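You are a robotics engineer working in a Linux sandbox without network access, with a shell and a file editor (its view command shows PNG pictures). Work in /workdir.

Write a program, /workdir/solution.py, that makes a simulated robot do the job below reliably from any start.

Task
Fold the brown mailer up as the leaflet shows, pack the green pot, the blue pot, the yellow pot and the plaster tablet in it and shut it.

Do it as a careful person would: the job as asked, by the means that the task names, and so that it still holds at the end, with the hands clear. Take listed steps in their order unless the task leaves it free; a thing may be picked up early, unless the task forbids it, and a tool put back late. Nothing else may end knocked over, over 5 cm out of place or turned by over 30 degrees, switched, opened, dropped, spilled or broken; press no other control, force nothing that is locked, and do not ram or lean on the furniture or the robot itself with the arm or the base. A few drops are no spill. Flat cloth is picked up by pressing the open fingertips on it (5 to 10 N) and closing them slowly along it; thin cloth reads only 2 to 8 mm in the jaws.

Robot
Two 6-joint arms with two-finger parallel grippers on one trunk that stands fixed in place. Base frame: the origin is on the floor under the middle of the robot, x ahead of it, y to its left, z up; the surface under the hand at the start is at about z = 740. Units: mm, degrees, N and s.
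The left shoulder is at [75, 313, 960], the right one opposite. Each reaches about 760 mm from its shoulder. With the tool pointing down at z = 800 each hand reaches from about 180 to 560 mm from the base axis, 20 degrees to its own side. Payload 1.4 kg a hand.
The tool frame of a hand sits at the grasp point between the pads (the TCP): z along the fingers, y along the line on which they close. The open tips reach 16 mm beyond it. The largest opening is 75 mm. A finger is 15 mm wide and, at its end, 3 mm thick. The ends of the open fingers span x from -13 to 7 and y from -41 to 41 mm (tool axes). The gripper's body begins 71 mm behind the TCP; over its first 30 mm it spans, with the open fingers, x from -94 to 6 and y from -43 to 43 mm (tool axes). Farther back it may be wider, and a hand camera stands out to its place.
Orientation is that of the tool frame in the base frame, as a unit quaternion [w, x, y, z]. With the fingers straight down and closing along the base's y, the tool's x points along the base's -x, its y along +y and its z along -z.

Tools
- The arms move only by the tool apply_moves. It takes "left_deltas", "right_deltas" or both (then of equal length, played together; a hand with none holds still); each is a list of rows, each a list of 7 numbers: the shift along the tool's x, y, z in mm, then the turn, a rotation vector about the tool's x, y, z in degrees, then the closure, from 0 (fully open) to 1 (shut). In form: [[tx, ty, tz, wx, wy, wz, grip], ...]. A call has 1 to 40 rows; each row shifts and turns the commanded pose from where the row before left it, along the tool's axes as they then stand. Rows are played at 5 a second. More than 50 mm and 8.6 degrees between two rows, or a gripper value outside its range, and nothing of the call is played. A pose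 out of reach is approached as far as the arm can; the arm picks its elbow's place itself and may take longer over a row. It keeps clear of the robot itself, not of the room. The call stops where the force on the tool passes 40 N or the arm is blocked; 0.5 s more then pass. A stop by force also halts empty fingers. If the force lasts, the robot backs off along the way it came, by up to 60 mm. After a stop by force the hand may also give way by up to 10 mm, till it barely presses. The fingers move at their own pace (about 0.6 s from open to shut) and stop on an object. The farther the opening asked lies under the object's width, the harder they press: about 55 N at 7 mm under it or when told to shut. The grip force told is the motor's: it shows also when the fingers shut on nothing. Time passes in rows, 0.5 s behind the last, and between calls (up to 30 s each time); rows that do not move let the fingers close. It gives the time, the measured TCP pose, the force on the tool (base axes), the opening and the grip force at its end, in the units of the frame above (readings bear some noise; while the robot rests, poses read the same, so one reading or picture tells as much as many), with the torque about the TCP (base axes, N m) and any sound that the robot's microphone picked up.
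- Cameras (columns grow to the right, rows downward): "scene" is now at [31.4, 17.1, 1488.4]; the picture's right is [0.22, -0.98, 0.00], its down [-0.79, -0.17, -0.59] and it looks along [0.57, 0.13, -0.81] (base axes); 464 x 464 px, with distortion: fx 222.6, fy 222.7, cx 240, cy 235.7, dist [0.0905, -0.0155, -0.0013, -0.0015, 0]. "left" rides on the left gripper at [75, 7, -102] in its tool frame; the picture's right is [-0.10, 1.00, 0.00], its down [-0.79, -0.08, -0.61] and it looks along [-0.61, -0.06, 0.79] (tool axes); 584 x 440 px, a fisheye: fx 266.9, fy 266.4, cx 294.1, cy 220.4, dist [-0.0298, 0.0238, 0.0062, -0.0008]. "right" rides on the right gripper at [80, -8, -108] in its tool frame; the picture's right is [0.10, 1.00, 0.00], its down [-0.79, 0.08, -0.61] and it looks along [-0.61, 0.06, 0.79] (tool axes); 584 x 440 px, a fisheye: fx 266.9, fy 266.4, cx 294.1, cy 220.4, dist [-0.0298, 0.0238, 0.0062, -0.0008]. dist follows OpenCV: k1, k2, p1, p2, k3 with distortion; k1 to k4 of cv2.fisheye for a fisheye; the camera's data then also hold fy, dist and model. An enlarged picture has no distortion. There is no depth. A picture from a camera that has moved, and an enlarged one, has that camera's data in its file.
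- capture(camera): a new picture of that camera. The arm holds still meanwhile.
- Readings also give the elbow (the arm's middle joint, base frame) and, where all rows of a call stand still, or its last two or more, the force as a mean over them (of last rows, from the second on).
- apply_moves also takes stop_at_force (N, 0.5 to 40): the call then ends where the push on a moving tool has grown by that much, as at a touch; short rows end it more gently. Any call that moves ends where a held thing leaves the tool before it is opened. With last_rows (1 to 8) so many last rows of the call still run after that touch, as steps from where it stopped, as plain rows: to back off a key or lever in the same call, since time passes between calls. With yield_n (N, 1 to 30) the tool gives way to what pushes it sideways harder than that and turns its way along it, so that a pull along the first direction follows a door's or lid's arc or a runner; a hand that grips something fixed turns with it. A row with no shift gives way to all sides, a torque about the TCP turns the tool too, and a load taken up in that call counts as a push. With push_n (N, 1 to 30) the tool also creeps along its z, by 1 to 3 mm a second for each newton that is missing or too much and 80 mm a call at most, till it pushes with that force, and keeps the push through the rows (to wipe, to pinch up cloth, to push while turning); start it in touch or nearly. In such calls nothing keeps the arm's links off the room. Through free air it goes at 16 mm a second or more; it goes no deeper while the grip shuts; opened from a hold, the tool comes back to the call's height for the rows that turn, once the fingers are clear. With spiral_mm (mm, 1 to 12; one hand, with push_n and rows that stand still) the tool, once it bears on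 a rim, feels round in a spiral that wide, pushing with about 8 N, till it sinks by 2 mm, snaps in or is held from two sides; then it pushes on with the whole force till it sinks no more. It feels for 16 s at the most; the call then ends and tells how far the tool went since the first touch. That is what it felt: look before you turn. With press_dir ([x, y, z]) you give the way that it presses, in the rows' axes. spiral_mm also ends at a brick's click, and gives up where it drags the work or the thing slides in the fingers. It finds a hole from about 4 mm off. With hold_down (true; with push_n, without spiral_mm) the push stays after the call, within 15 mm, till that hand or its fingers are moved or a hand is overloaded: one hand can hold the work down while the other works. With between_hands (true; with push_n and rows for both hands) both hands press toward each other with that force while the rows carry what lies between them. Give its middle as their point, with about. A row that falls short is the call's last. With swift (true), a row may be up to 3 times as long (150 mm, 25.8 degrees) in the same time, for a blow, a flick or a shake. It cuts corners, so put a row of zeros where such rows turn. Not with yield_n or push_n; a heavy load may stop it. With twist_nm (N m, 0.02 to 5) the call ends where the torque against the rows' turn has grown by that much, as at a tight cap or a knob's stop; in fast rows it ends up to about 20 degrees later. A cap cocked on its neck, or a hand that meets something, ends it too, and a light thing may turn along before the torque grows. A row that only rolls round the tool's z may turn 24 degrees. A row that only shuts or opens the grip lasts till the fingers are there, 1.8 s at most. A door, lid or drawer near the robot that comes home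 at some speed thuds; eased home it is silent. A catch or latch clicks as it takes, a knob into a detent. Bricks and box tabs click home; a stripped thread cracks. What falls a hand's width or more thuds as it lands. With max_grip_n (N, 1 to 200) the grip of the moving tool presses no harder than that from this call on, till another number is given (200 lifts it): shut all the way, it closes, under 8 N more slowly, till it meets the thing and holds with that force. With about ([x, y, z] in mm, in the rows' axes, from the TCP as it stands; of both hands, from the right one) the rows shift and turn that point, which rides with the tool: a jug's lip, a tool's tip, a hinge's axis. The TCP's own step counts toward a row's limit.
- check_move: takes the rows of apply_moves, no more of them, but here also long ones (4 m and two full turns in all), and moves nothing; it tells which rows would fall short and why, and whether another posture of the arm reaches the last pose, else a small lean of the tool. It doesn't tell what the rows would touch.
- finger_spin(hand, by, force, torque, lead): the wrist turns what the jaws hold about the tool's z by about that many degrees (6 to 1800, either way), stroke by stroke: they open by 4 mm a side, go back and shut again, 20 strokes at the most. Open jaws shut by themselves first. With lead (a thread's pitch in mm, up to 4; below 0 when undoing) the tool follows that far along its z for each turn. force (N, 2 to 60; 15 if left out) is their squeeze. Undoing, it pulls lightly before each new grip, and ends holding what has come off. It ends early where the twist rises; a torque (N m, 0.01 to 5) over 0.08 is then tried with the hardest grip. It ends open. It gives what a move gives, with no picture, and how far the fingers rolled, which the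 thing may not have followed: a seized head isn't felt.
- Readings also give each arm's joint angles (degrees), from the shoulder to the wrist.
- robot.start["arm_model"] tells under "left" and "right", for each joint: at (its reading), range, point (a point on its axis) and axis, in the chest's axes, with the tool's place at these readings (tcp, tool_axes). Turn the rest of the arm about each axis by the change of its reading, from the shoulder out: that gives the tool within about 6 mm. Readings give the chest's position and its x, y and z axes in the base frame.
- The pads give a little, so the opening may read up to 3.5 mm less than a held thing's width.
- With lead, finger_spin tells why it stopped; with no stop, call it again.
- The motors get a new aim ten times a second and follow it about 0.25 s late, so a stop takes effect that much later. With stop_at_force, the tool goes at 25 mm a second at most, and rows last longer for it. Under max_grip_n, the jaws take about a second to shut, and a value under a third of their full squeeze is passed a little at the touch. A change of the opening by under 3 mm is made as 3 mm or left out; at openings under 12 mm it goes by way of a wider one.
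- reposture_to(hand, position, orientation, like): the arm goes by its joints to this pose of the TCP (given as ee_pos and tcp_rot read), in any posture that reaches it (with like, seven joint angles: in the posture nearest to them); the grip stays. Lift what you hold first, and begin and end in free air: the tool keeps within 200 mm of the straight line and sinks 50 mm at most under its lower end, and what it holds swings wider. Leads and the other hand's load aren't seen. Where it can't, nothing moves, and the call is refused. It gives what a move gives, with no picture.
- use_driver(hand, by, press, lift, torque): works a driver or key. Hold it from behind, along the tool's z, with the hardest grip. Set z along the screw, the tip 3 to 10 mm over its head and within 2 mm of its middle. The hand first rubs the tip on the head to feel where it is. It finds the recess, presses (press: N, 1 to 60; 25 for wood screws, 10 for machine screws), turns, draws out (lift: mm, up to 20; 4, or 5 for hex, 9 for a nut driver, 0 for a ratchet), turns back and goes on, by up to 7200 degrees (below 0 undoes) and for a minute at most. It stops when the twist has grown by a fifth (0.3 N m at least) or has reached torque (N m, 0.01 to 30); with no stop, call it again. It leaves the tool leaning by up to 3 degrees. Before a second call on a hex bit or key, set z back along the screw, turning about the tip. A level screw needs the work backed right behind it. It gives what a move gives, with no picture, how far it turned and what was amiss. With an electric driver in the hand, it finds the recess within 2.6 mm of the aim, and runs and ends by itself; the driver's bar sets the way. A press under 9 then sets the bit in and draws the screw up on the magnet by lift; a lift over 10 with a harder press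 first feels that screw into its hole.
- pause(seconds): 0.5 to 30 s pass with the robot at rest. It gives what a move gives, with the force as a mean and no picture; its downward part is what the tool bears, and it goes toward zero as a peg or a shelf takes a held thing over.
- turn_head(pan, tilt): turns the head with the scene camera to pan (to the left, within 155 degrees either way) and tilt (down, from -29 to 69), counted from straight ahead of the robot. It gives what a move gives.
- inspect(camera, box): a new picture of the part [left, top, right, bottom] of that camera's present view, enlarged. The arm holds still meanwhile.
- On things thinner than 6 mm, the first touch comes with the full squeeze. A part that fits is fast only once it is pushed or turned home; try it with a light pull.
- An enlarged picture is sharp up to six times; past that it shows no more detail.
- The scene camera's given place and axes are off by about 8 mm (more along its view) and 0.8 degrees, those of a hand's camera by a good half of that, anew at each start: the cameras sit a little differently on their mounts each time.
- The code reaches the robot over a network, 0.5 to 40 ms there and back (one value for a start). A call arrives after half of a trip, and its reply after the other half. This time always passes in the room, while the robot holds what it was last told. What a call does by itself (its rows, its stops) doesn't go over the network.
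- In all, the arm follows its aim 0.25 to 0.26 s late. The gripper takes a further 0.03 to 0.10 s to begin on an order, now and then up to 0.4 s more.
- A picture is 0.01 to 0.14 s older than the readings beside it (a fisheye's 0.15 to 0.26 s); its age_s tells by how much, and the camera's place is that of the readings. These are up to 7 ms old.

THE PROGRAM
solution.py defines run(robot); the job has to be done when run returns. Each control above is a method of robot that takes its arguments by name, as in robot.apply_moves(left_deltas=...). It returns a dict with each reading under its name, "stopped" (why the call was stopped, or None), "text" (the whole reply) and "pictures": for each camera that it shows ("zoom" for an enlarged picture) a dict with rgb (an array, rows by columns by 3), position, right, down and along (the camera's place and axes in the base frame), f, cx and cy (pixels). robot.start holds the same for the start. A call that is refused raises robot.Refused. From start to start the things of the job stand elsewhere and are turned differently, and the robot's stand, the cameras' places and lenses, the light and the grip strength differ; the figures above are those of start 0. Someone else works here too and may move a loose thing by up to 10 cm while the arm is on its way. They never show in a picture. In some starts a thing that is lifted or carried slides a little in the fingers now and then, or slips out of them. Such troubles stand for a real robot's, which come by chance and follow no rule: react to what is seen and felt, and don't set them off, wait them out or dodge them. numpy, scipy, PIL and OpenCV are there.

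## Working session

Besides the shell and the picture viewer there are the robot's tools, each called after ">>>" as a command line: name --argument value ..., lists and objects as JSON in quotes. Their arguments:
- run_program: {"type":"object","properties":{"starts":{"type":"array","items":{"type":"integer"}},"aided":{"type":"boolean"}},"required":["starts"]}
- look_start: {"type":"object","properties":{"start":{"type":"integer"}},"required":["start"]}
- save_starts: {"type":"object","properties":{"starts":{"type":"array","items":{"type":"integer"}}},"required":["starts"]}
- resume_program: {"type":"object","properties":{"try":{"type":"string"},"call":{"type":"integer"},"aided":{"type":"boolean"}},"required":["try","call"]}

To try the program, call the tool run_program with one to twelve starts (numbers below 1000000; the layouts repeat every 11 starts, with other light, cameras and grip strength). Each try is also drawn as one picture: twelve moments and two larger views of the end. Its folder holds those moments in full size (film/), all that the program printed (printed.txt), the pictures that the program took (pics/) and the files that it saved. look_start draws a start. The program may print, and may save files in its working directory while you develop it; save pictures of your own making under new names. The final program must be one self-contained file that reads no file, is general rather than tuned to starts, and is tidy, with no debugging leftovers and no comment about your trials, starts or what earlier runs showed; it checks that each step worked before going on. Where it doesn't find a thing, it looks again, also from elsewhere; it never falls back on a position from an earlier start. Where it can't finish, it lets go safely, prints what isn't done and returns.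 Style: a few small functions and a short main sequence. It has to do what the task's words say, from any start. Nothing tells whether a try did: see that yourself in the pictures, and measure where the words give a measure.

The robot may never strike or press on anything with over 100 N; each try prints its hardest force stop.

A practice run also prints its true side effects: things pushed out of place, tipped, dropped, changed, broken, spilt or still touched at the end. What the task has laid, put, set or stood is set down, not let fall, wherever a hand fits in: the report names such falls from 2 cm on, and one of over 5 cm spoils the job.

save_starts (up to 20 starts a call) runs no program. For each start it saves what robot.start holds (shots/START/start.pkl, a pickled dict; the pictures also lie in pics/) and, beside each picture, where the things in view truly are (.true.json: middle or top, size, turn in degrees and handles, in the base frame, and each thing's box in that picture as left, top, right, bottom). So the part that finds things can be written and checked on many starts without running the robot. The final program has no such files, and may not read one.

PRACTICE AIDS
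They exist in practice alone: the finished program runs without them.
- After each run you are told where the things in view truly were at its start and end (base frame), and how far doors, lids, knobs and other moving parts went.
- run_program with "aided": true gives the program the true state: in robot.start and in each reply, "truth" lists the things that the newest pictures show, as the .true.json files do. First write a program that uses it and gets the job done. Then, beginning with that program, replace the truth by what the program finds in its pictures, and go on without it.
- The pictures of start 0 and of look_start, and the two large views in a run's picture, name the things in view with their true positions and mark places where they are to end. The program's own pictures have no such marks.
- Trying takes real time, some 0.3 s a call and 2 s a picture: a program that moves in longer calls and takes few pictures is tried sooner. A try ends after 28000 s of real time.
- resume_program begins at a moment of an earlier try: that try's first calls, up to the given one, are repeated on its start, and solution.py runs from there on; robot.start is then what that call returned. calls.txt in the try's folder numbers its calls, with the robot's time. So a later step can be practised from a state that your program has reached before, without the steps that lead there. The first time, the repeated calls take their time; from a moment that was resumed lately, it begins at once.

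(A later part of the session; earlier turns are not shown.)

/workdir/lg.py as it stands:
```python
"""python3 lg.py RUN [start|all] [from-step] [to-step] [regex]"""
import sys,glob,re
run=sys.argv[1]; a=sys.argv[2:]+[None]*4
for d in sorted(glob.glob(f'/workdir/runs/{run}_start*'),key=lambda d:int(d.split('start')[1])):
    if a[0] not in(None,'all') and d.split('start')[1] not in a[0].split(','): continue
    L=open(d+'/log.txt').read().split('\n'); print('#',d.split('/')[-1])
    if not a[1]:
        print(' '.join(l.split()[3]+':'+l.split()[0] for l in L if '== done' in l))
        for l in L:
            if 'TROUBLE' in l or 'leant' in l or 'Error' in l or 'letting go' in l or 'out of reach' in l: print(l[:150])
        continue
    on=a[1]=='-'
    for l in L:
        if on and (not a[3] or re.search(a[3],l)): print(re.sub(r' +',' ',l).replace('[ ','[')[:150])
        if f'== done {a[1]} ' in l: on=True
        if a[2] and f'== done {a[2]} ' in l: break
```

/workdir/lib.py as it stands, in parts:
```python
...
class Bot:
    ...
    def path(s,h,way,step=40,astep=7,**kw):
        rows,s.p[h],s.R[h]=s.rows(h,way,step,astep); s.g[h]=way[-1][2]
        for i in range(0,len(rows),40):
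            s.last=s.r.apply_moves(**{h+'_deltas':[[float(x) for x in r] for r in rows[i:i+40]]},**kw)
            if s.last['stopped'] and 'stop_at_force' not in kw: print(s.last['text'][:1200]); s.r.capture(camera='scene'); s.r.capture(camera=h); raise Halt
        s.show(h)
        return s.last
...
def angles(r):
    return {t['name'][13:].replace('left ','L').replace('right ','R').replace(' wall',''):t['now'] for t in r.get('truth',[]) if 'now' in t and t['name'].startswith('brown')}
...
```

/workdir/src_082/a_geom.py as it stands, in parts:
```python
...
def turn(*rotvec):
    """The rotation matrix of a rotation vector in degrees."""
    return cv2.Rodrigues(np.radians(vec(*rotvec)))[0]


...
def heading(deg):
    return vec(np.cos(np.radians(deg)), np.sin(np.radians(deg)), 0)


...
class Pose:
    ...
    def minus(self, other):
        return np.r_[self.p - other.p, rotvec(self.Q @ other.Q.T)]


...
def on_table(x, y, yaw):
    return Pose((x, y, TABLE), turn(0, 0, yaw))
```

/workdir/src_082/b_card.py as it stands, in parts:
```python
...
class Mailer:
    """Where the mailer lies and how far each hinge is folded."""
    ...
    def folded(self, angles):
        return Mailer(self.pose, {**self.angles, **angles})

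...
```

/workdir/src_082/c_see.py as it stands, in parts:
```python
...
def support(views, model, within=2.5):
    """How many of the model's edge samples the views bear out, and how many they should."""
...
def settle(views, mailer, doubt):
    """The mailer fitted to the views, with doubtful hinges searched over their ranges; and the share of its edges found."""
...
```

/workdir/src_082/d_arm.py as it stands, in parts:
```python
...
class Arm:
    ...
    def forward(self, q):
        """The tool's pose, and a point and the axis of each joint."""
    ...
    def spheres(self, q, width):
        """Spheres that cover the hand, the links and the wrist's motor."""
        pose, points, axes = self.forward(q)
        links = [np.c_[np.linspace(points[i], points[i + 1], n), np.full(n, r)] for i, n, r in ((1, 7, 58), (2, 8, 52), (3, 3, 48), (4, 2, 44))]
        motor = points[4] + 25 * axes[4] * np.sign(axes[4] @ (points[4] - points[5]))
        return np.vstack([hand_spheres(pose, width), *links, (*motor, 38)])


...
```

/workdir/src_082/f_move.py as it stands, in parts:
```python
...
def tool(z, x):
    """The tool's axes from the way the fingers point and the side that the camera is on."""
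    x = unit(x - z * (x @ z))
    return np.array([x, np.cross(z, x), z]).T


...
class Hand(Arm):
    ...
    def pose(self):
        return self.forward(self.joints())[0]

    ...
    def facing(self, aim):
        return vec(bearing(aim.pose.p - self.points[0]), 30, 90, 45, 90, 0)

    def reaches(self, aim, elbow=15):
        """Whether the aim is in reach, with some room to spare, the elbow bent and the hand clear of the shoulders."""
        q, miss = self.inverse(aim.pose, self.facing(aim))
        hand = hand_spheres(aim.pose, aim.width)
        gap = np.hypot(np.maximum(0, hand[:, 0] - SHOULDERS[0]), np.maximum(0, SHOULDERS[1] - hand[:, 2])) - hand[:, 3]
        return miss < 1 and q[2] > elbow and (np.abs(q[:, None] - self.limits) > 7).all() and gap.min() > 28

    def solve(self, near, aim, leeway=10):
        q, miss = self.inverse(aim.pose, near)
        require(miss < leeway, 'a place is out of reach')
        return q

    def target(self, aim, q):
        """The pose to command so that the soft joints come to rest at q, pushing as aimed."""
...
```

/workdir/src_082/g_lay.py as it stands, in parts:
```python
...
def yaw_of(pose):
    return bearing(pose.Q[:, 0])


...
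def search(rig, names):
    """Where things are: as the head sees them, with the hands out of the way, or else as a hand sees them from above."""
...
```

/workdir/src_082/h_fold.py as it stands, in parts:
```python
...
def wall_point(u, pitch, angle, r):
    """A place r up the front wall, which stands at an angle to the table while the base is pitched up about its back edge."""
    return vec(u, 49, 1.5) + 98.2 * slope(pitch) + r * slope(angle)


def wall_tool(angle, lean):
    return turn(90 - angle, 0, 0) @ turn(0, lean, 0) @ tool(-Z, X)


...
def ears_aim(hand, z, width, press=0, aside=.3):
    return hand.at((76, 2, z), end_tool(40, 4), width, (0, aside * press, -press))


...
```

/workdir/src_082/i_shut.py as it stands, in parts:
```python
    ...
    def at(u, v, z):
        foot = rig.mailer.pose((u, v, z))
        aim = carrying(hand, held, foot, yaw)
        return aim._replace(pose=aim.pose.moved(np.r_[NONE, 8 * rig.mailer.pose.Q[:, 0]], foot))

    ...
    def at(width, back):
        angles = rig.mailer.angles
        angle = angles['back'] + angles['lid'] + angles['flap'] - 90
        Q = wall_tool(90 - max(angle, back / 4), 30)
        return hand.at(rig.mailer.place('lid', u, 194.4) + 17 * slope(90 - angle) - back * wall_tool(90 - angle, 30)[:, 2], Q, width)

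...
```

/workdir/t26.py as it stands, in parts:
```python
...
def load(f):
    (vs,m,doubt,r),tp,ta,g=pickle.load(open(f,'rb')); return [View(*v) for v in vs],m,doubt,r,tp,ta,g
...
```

View /workdir/m.png

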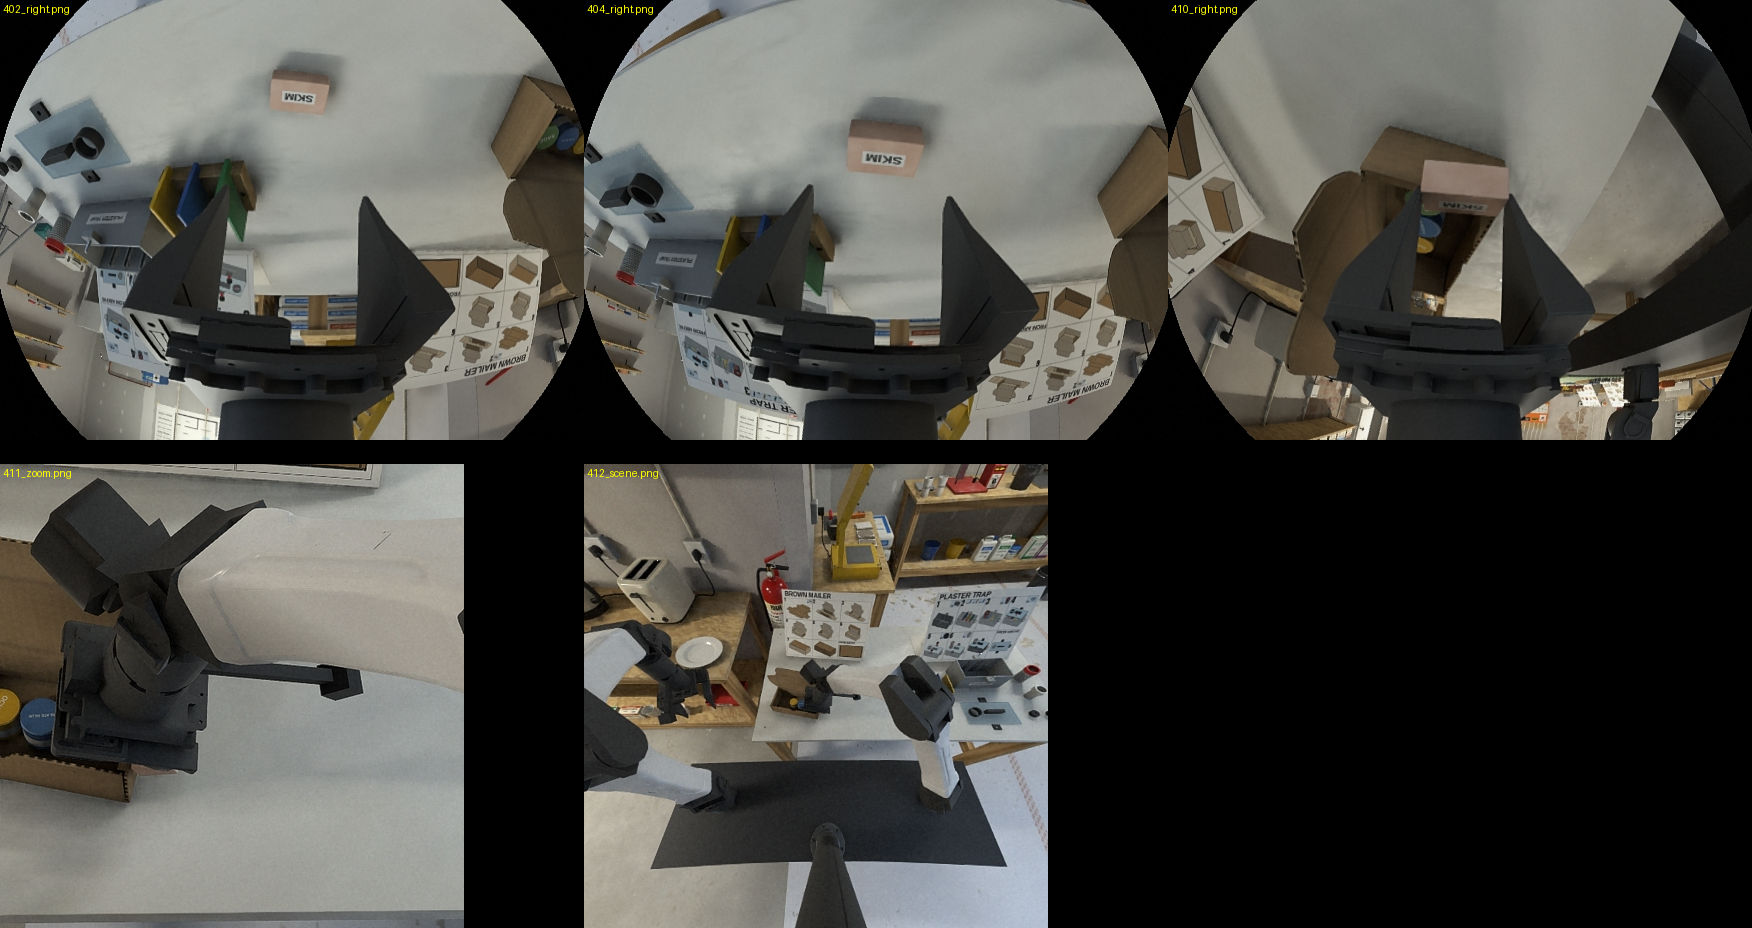

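```bash
cd /workdir; cat > t33.py <<'EOF'
import sys,pickle,glob,re; sys.path.insert(0,'src')
from j_main import *
np.set_printoptions(precision=1,suppress=True,linewidth=200)
for d in sorted(glob.glob('runs/07[689]_start*')+glob.glob('runs/082_start*')):
    try: rig=pickle.load(open(d+'/state_clear.pkl','rb'))[0]
    except Exception: continue
    Ls=open(d+'/log.txt').read().split('\n')
    for i,l in enumerate(Ls):
        if re.search(r'lift_front \d+ r \[ *42 +88 +3\]',l):
            k=max(j for j in range(i) if 'look lay_square' in Ls[j]); x,y,yaw=map(int,re.search(r'\[ *(-?\d+) +(-?\d+) +(-?\d+)\]',Ls[k]).groups())
            if x<425: break
            rig.mailer=Mailer(on_table(x,y,yaw)); right=rig.hands[R]
            def press(z, force=0, spin=-55, u=42):
                return right.at((u, 88, z), turn(tilt, 0, 0) @ turn(0, 0, 10) @ turn(0, 25 + tilt * .7, 0) @ tool(-Z, heading(spin)), 0, (0, 0, -force))
            for tilt in range(0, 41, 4):
                if right.reaches(press(3), 50): break
            a=press(3,22); q=right.solve(right.facing(a),a); right.goal=q; right.sense*=0; c=right.target(a,q); c0=right.forward(q-right.error)[0]
            _,P,A=right.forward(q); tq=np.degrees(np.cross(A,a.pose(a.tip)-P)@a.force/1000/SPRING)
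            print(d[5:],x,y,yaw,'tilt',tilt,c.minus(c0),round(np.linalg.norm(c.p-c0.p)),tq,'BLOCKED' if 'blocked' in Ls[i+1] else ''); break
EOF
python3 t33.py; python3 lg.py 082 40 earsL rollR | head -16
```

```text
076_start1 437 60 -101 tilt 8 [-65.9 -58.2 -94.3 -15.   12.4   0.1] 129 [ 0.   8.2  4.5  5.8  7.6 -1.8] 
076_start3 437 51 -110 tilt 0 [-50.1 -50.5 -88.8 -13.4   9.    0.5] 114 [ 0.   7.9  4.1  2.5  7.9 -2. ] 
076_start4 479 64 -111 tilt 8 [ -75.8  -60.8 -103.7  -15.5   14.8   -0.2] 142 [ 0.   8.6  4.7  7.3  7.1 -1.8] 
076_start5 439 13 -105 tilt 0 [-42.3 -46.8 -85.8 -12.5   7.2   0.8] 107 [ 0.   7.8  3.9  0.8  8.  -2. ] 
076_start7 433 25 -110 tilt 0 [-50.3 -45.9 -83.7 -12.5   9.    0.6] 108 [ 0.   7.7  4.   2.   8.  -2. ] 
078_start12 438 56 -104 tilt 4 [-57.4 -53.5 -92.  -14.1  10.6   0.5] 121 [ 0.   8.1  4.3  3.9  7.7 -1.9] 
078_start14 437 50 -108 tilt 0 [-48.3 -49.7 -89.9 -13.3   8.6   0.6] 113 [ 0.   8.   4.1  2.1  7.9 -2. ] 
078_start15 480 64 -110 tilt 12 [ -85.9  -64.5 -106.7  -16.1   17.1   -0.5] 151 [ 0.   8.6  4.9  9.4  6.7 -1.7] 
078_start16 444 12 -105 tilt 4 [-53.4 -51.7 -87.2 -13.6   9.6   0.3] 115 [ 0.   7.8  4.1  3.1  7.9 -1.9] 
078_start18 430 26 -109 tilt 0 [-49.4 -45.9 -83.5 -12.5   8.7   0.7] 107 [ 0.   7.6  3.9  1.9  8.  -2. ] 
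079_start23 435 61 -101 tilt 8 [-65.6 -58.5 -94.2 -15.1  12.3   0.1] 129 [ 0.   8.2  4.5  5.8  7.6 -1.8] 
079_start25 439 51 -108 tilt 4 [-59.8 -54.6 -90.8 -14.2  11.1   0.2] 122 [ 0.   8.   4.3  4.5  7.6 -1.9] 
079_start26 481 63 -111 tilt 8 [ -75.5  -60.2 -104.4  -15.4   14.9   -0.2] 142 [ 0.   8.6  4.7  7.3  7.1 -1.8] 
079_start27 447 16 -104 tilt 4 [-53.1 -51.8 -89.1 -13.6   9.5   0.3] 116 [ 0.   7.9  4.2  3.   7.9 -1.9] 
079_start29 426 31 -108 tilt 0 [-48.6 -46.5 -83.7 -12.6   8.5   0.7] 107 [ 0.   7.7  4.   1.9  8.  -2. ] 
082_start34 440 52 -106 tilt 4 [-59.  -53.3 -90.9 -14.   10.9   0.4] 121 [ 0.   8.1  4.3  4.2  7.7 -1.9] 
082_start36 454 68 -108 tilt 8 [-71.9 -61.1 -99.5 -15.5  13.9  -0.2] 137 [ 0.   8.4  4.6  7.1  7.2 -1.8] 
082_start37 488 56 -106 tilt 12 [ -82.1  -61.9 -109.6  -15.9   16.4   -0.5] 150 [ 0.   8.8  4.9  8.5  7.2 -1.7] BLOCKED
082_start38 445 23 -107 tilt 4 [-55.8 -53.7 -88.1 -14.   10.1   0.2] 117 [ 0.   7.9  4.2  3.7  7.8 -1.9] 
082_start40 437 32 -104 tilt 4 [-56.9 -49.6 -88.9 -13.3  10.5   0.3] 117 [ 0.   7.9  4.2  3.4  7.8 -1.9] 
# 082_start40
235@428 . bear_on_ears 224 r [53 -58 24] off [-1 0 1] w2.3 F 9 F79
236@429 . bear_on_ears 225 l [76 2 100] off [0 0 -1] w44.3 F 3 
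238@429 look bear_on_ears l q0.82 [419 -40 -90] err [2.1 -0.4 -0.6] F77 B67? Lfe101 Lbe99 Rfe94/99 Rbe97 Rout45
239@432 . bear_on_ears 227 l [76 2 46] off [-1 -1 5] w44.1 F 9 Lbe103
240@434 ! the right forearm leant on something, up to 10 N 
240@434 . bear_on_ears 228 l [76 2 36] off [-1 -2 0] w12.8 F 15 F93 B91 Lfe102
240@434 . bear_on_ears 228 r [52 -53 23] off [-1 3 1] w2.3 F 9 
241@435 ! the right forearm leant on something, up to 12 N 
241@435 . bear_on_ears 230 l [76 2 36] off [-2 -4 0] w12.8 F 15 Lbe105
242@436 ! the right forearm leant on something, up to 12 N 
242@436 . release 49 r [52 -54 24] off [-2 4 2] w2.3 F 6 
243@439 . release 50 r [160 -47 138] off [-1 -1 -1] w30.2 F 8 
244@446 . release 52 r [358 -131 204] off [-2 -5 -1] w75.0 F 3 
245@450 . roll_right 291 r [235 -12 55] off [1 -2 -3] w0.0 F 2 
247@450 look roll_right r q0.57 [417 -39 -90] err [-2.6 0.6 -0.1] F91 B92 Lfe102 Lbe99/106 Rfe98? Rbe97? Rout46?
```

```bash
cd /workdir; grep -c leant runs/07[5-9]_*/log.txt runs/082*/log.txt | grep -v ":0"; cat > t34.py <<'EOF'
import sys,pickle,glob,re; sys.path.insert(0,'src')
from j_main import *
np.set_printoptions(precision=0,suppress=True,linewidth=200)
for d,(x,y,yaw) in (('082_start40',(419,-40,-90)),('082_start38',(450,-42,-88)),('082_start33',(415,30,-90))):
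    rig=pickle.load(open(f'runs/{d}/state_earsL.pkl','rb'))[0]; print(d,rig.mailer.pose.p,yaw_of(rig.mailer.pose))
    l,r=rig.hands[L],rig.hands[R]
    for nm,al,ar in(('before',ears_aim(l,46,44,4),rig.holder.at(0,80)),('after',ears_aim(l,36,14,12),rig.holder.at(0,94,5))):
        ql,qr=l.solve(l.facing(al),al),r.solve(r.goal,ar); A,B=l.spheres(ql,14),r.spheres(qr,2)
        D=cdist(A[:,:3],B[:,:3])-A[:,3:]-B[:,3]; i,j=np.unravel_index(D.argmin(),D.shape)
        print(nm,'ql',ql,'qr',qr,'gap',D.min().round(),i-len(A),j-len(B),A[i],B[j]); print('   R joints',r.forward(qr)[1][2:].ravel(),' L',l.forward(ql)[1][2:].ravel())
EOF
python3 t34.py; ls runs/082_start40/film; ls runs/082_start40/pics | grep png | tr '\n' ' ' | grep -o "2[5-8][0-9]_[a-z]*.png"| tr '\n' ' '
```

```text
runs/075_start0/log.txt:1
runs/075_start4/log.txt:1
runs/075_start5/log.txt:2
runs/075_start8/log.txt:1
runs/075_start9/log.txt:1
runs/079_start32/log.txt:3
runs/082_start38/log.txt:3
runs/082_start40/log.txt:3
082_start40 [418. -39. 739.] -89.5983082689222
before ql [ 17.  43. 107.  19.  52. 107.] qr [ 37.  26. 123.  14.  83. -54.] gap 62.0 -22 -1 [422.  58. 937.  32.] [378. -62. 966.  38.]
   R joints [ 169. -218. 1197.  311. -112. 1018.  359.  -77.  959.  335.  -90.  913.]  L [ 251.  241. 1153.  417.  190.  971.  467.  175.  905.  428.  164.  870.]
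after ql [ 17.  44. 107.  18.  52. 107.] qr [ 32.  35. 106.  34.  75. -58.] gap 56.0 -22 -27 [422.  59. 927.  32.] [412. -42. 873.  26.]
   R joints [ 205. -209. 1176.  375. -102. 1023.  414.  -78.  953.  378.  -89.  916.]  L [ 256.  240. 1148.  417.  191.  961.  467.  175.  895.  428.  164.  860.]
082_start38 [423. -26. 738.] -89.80024528099047
before ql [ 15.  44. 106.  22.  51. 104.] qr [ 38.  28. 120.  15.  84. -52.] gap 61.0 -22 -1 [428.  72. 936.  32.] [382. -47. 966.  38.]
   R joints [ 174. -211. 1193.  317.  -99. 1017.  364.  -62.  958.  340.  -76.  913.]  L [ 256.  248. 1151.  425.  203.  969.  473.  190.  902.  434.  178.  869.]
after ql [ 15.  45. 106.  20.  51. 104.] qr [ 33.  37. 103.  35.  75. -56.] gap 56.0 -22 -1 [427.  72. 926.  32.] [439. -50. 956.  38.]
   R joints [ 209. -202. 1171.  379.  -89. 1023.  418.  -63.  953.  383.  -76.  915.]  L [ 261.  247. 1146.  425.  203.  959.  473.  190.  892.  434.  178.  859.]
082_start33 [422.  39. 739.] -88.41928921804883
before ql [  5.  42. 109.  27.  50.  94.] qr [ 45.  35. 107.  21.  85. -47.] gap 60.0 -22 -1 [424. 138. 937.  32.] [381.  20. 970.  38.]
   R joints [ 181. -179. 1177.  322.  -39. 1022.  364.    4.  963.  342.  -14.  918.]  L [ 256.  282. 1156.  427.  266.  971.  469.  262.  898.  428.  244.  870.]
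after ql [  5.  44. 109.  26.  50.  94.] qr [ 40.  44.  89.  41.  75. -50.] gap 53.0 -22 -1 [424. 138. 927.  32.] [438.  20. 960.  38.]
   R joints [ 215. -169. 1150.  383.  -27. 1027.  419.    4.  958.  386.  -12.  919.]  L [ 261.  281. 1151.  427.  266.  961.  469.  262.  888.  428.  244.  860.]
00_0s.png
01_35s.png
02_71s.png
03_102s.png
04_137s.png
05_188s.png
06_287s.png
07_405s.png
08_503s.png
09_591s.png
10_687s.png
11_793s.png
250_zoom.png 252_left.png 253_zoom.png 259_left.png 260_zoom.png 262_left.png 263_zoom.png 268_left.png 269_zoom.png 274_left.png 275_zoom.png 284_right.png 285_zoom.png 
```

```bash
cd /workdir; cat > t35.py <<'EOF'
import sys,pickle,glob,re; sys.path.insert(0,'src')
from t26 import *
rig=pickle.load(open('runs/082_start33/state_rollL.pkl','rb'))[0]
for h,lean in((L,30),(R,30)):
  hand=rig.hands[h]; print(h,lean)
  for x in range(320,600,30):
    row=''
    for y in range(200,-201,-50):
        c=0
        for yaw in(-110,-90,-70):
            rig.mailer=Mailer(on_table(x,y,yaw))
            A=[hand.at(wall_point(55,0,88,r)+s,wall_tool(88,lean),36) for r,s in((62,vec(8,0,25)),(22,NONE))]
            c+=all(hand.reaches(a) for a in A)
        row+=f' {c}'
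    print(x,row)
vs,m,doubt,r,tp,ta,g=load('runs/082_start35/look0350.pkl')
print(ta['left wing'],[ (round(e.angles['left wing']),round(q,2)) for e,q in [settle(vs,m,{'left wing':(40,165)})]])
for w in range(90,170,10): print(w,np.round(support(vs,r[0].folded({'left wing':w}))),end=' ')
EOF
python3 t35.py; python3 lg.py 078 all wing shut "look (fold_flap|shut)|leave_wing" | grep -o "flap[0-9/?]* \|Lwing[0-9/?]*\|^#" | tr '\n' ' '; python3 lg.py 082 all wing shut "look (fold_flap|shut)|leave_wing" | grep -o "flap[0-9/?]* \|Lwing[0-9/?]*\|^#" | tr '\n' ' '
```

```text
left 30
320  1 2 2 2 2 2 2 2 2
350  2 3 3 3 3 3 3 3 3
380  2 3 3 3 3 3 3 3 3
410  2 3 3 3 3 3 3 3 3
440  2 3 3 3 3 3 3 3 3
470  2 3 3 3 3 3 3 3 2
500  2 3 3 3 3 3 3 3 2
530  2 3 3 3 3 3 3 2 1
560  2 3 3 3 3 2 2 1 0
590  2 2 2 2 2 2 1 0 0
right 30
320  2 2 2 2 2 2 2 2 1
350  3 3 3 3 3 3 3 3 2
380  3 3 3 3 3 3 3 3 2
410  3 3 3 3 3 3 3 3 2
440  3 3 3 3 3 3 3 3 2
470  2 3 3 3 3 3 3 3 2
500  2 3 3 3 3 3 3 3 2
530  1 2 3 3 3 3 3 3 2
560  0 1 2 2 3 3 3 3 2
590  0 0 1 2 2 2 2 2 2
141.8 [(110, np.float64(0.99))]
90 [273. 284.] 100 [284. 290.] 110 [298. 302.] 120 [295. 300.] 130 [294. 301.] 140 [293. 299.] 150 [288. 288.] 160 [288. 285.] # flap  flap35/39  Lwing165 flap  flap118  Lwing165/168 Lwing124 flap123/119  Lwing105/124 flap95?  Lwing95/100 # flap  flap35/32  Lwing163/167 flap  flap116  Lwing163/168 flap119  Lwing126 flap120  Lwing105/126 flap84?  Lwing95/101 # flap  flap36  Lwing164 flap  flap122  Lwing164 Lwing139 flap126  Lwing106/139 flap85/76  Lwing95/100 # flap  flap37  Lwing165 flap  flap122  Lwing165 Lwing139 flap127  Lwing107/139 flap86?  Lwing95/100 # flap  flap35/38  Lwing163/167 flap  flap120  Lwing163/168 Lwing132 flap125/121  Lwing108/132 flap80?  Lwing95/100 # flap  flap37/40  Lwing162/166 flap  flap113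  Lwing162/167 flap112  Lwing100 flap113  Lwing101 flap85?  Lwing95? # flap  flap36  Lwing163 flap  flap119  Lwing163 Lwing129 flap123  Lwing106/129 flap84?  Lwing95/99 # flap  flap39  Lwing166 flap  flap116/119  Lwing166 Lwing126 flap119  Lwing100/126 flap85?  Lwing95? # flap  flap37  Lwing162/168 flap  flap117  Lwing162/168 flap116  Lwing101 flap121/116  Lwing103 flap84?  Lwing95/101 # flap  flap36/40  Lwing162/166 flap  flap115  Lwing162/169 Lwing101 flap120/116  Lwing106/101 flap90?  Lwing95/101 # # flap  flap36/39  Lwing163 flap  flap115  Lwing163/166 flap118  Lwing122 flap121/118  Lwing105/122 # flap  flap35/39  Lwing165 flap  flap117  Lwing165 Lwing121 flap123/118  Lwing108/121 # flap  flap36  Lwing164 flap  flap124  Lwing164 Lwing142 flap131/126  Lwing110/142 # flap  flap36/40  Lwing163 flap  flap120  Lwing163 Lwing133 flap124  Lwing110/133 # # # # flap  flap38  Lwing162/168 flap  flap113/116  Lwing162/169 Lwing101 flap119  Lwing102 # # flap  flap36  Lwing159/164 flap  flap110/117  Lwing159/165 Lwing97 flap106/114  Lwing98 # 
```

```bash
cd /workdir; python3 lg.py 082 39 earsL | sed -n '15,75p' | grep -v "^.*PRINT" | cut -c1-135
```

```text
175@345 . bend_side 249 r [70 -12 66] off [2 3 -2] w66.2 F 2 F55 B82 Lfe130 Lbe128 Lout1 Rout74 Rtop1 Rin1 idle [87 -7 9]
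175@345 TROUBLE rollR the tray slid away
178@348 . withdraw 176 l [137 -1 113] off [-2 -1 -1] w37.4 F 3 F46 Lfe99 Lbe99 Rout48
179@352 . withdraw 177 l [400 -132 202] off [-2 -1 -2] w74.5 F 3 B71
181@356 . withdraw 176 r [124 -42 155] off [1 0 1] w75.0 F 3 
182@359 . withdraw 177 r [400 -131 201] off [-1 -2 0] w75.0 F 3 
184@359 look measure_anew - q0.88* [405 85 -92] err [1.6 1.4 0.1] F44? B71? Lfe99 Lbe98 Rfe91? Rbe97? Rout44? Rtop6?
185@377 . measure_anew 42 r [265 -12 80] off [0 -1 -1] w0.0 F 2 
187@377 look measure_anew r q0.65 [404 87 -92] err [0. 3.9 0.1] F45 B70? Lfe99? Lbe99? Rfe87/99 Rbe96 Rout47
188@401 . measure_anew 44 r [492 -95 202] off [0 -2 -1] w75.0 F 2 
189@401 look hold_front - q0.87 [406 85 -92] err [2.1 1.5 0.1] F44? B70? Lfe99 Lbe98 Rfe87? Rbe92? Rout46? Rtop5?
190@405 . hold_front 64 r [75 -99 105] off [2 -1 -1] w36.0 F 1 
192@405 look hold_front r q0.55 [408 87 -92] err [4.3 3.7 0.3] F45 B70 Lfe98 Lbe99? Rfe89/99 Rbe93/98 Rout46 Rtop5/1
193@409 . hold_front 67 r [55 -57 22] off [-2 6 5] w2.6 F 2 F66
194@411 . hold_front 69 r [55 -51 23] off [-1 5 4] w2.6 F 11 F83
195@411 look hold_front - q0.83 [415 88 -92] err [0.6 0. 0.2] F81 B70 Lfe99 Lbe98? Rfe89/99 Rbe93/98 Rout47 Rtop5/1
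196@412 . bear_on_ears 224 r [55 -55 27] off [-1 1 1] w2.6 F 11 F79
197@416 . bear_on_ears 225 l [76 2 100] off [0 1 -2] w44.5 F 3 
199@416 look bear_on_ears l q0.73 [413 87 -93] err [-2.1 -0.1 -0.3] F78 B70? Lfe100 Lbe100 Rfe93/99 Rbe95/98 Rout44 Rtop5/1
200@419 . bear_on_ears 227 l [76 2 46] off [-1 -1 4] w44.3 F 7 Lbe104
201@421 . bear_on_ears 228 l [76 2 36] off [2 -2 1] w13.3 F 17 F93 Lbe101
201@421 . bear_on_ears 228 r [55 -46 27] off [-1 2 1] w2.6 F 9 
202@422 . bear_on_ears 230 l [76 2 36] off [-1 -3 1] w13.7 F 15 
203@423 . release 49 r [55 -47 27] off [-2 2 2] w2.6 F 2 
204@426 . release 50 r [162 -42 142] off [1 -1 -4] w29.6 F 1 F88 B93
205@432 . release 52 r [493 -102 199] off [0 -1 -1] w75.0 F 7 
206@437 . roll_right 291 r [235 -12 55] off [0 -2 0] w0.0 F 3 
208@437 look roll_right r q0.72 [417 91 -93] err [0.9 3. -0.2] F86 B93 Lfe100 Lbe100 Rfe87? Rbe87? Rout45? Rtop5/1
209@442 . bend_side 249 r [96 -12 78] off [20 1 -14] w61.9 F 14 Lfe104 Lbe105 Rout76 Rtop-5 Rin-5 idle [76 -2 39]
210@443 . bend_side 249 r [70 -12 66] off [2 -1 -3] w65.8 F 5 F53 B79 Lfe121 Lbe132 Rtop0 Rin-0 idle [85 -10 9]
210@443 TROUBLE rollR the tray slid away
213@447 . withdraw 176 l [136 -4 113] off [0 0 -1] w37.7 F 3 Lfe100 Lbe99 Rout54
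214@450 . withdraw 177 l [304 -141 201] off [-1 -2 0] w74.8 F 4 F46 B72
216@454 . withdraw 176 r [124 -46 154] off [0 -1 1] w74.9 F 5 Rout48
217@458 . withdraw 177 r [495 -105 203] off [0 0 0] w74.9 F 3 
219@458 look measure_anew - q0.37* [412 106 -96] err [-3.4 -64.5 0.2] F44 B119? Lfe99 Lbe100 Lout-5/0 Rfe87? Rbe87? Rout87? Rtop41? Rin
220@482 . measure_anew 42 r [265 -12 80] off [0 -1 -2] w0.0 F 3 
223@482 look measure_anew r q0.27* [416 128 -96] err [0.7 -42.5 0.2] F44? B119? Lfe109/100 Lbe100? Lout-10? Rfe85/99 Rbe87/98 Rout59/48
226@521 . withdraw 176 r [316 -49 169] off [0 0 0] w24.1 F 5 
227@525 . withdraw 177 r [516 -68 202] off [-2 -2 -2] w74.6 F 7 
229@525 look measure_anew - q0.38* [412 112 -96] err [-3.2 -58.4 0.1] F44 B119? Lfe102 Lbe100 Rfe87? Rbe87? Rout80? Rtop38? Rin92?
230@551 . measure_anew 42 r [265 -12 80] off [1 -1 -1] w0.0 F 4 
233@551 look measure_anew r q0.26* [414 111 -96] err [-1.2 -59.6 0.6] F43? B117? Lfe102 Lbe100? Rfe85/99 Rbe87/98 Rout82/48 Rtop90/1 Ri
236@594 . withdraw 176 r [317 -49 168] off [1 -1 0] w24.1 F 6 
237@598 . withdraw 177 r [522 -66 201] off [-1 -2 -1] w75.0 F 3 
```

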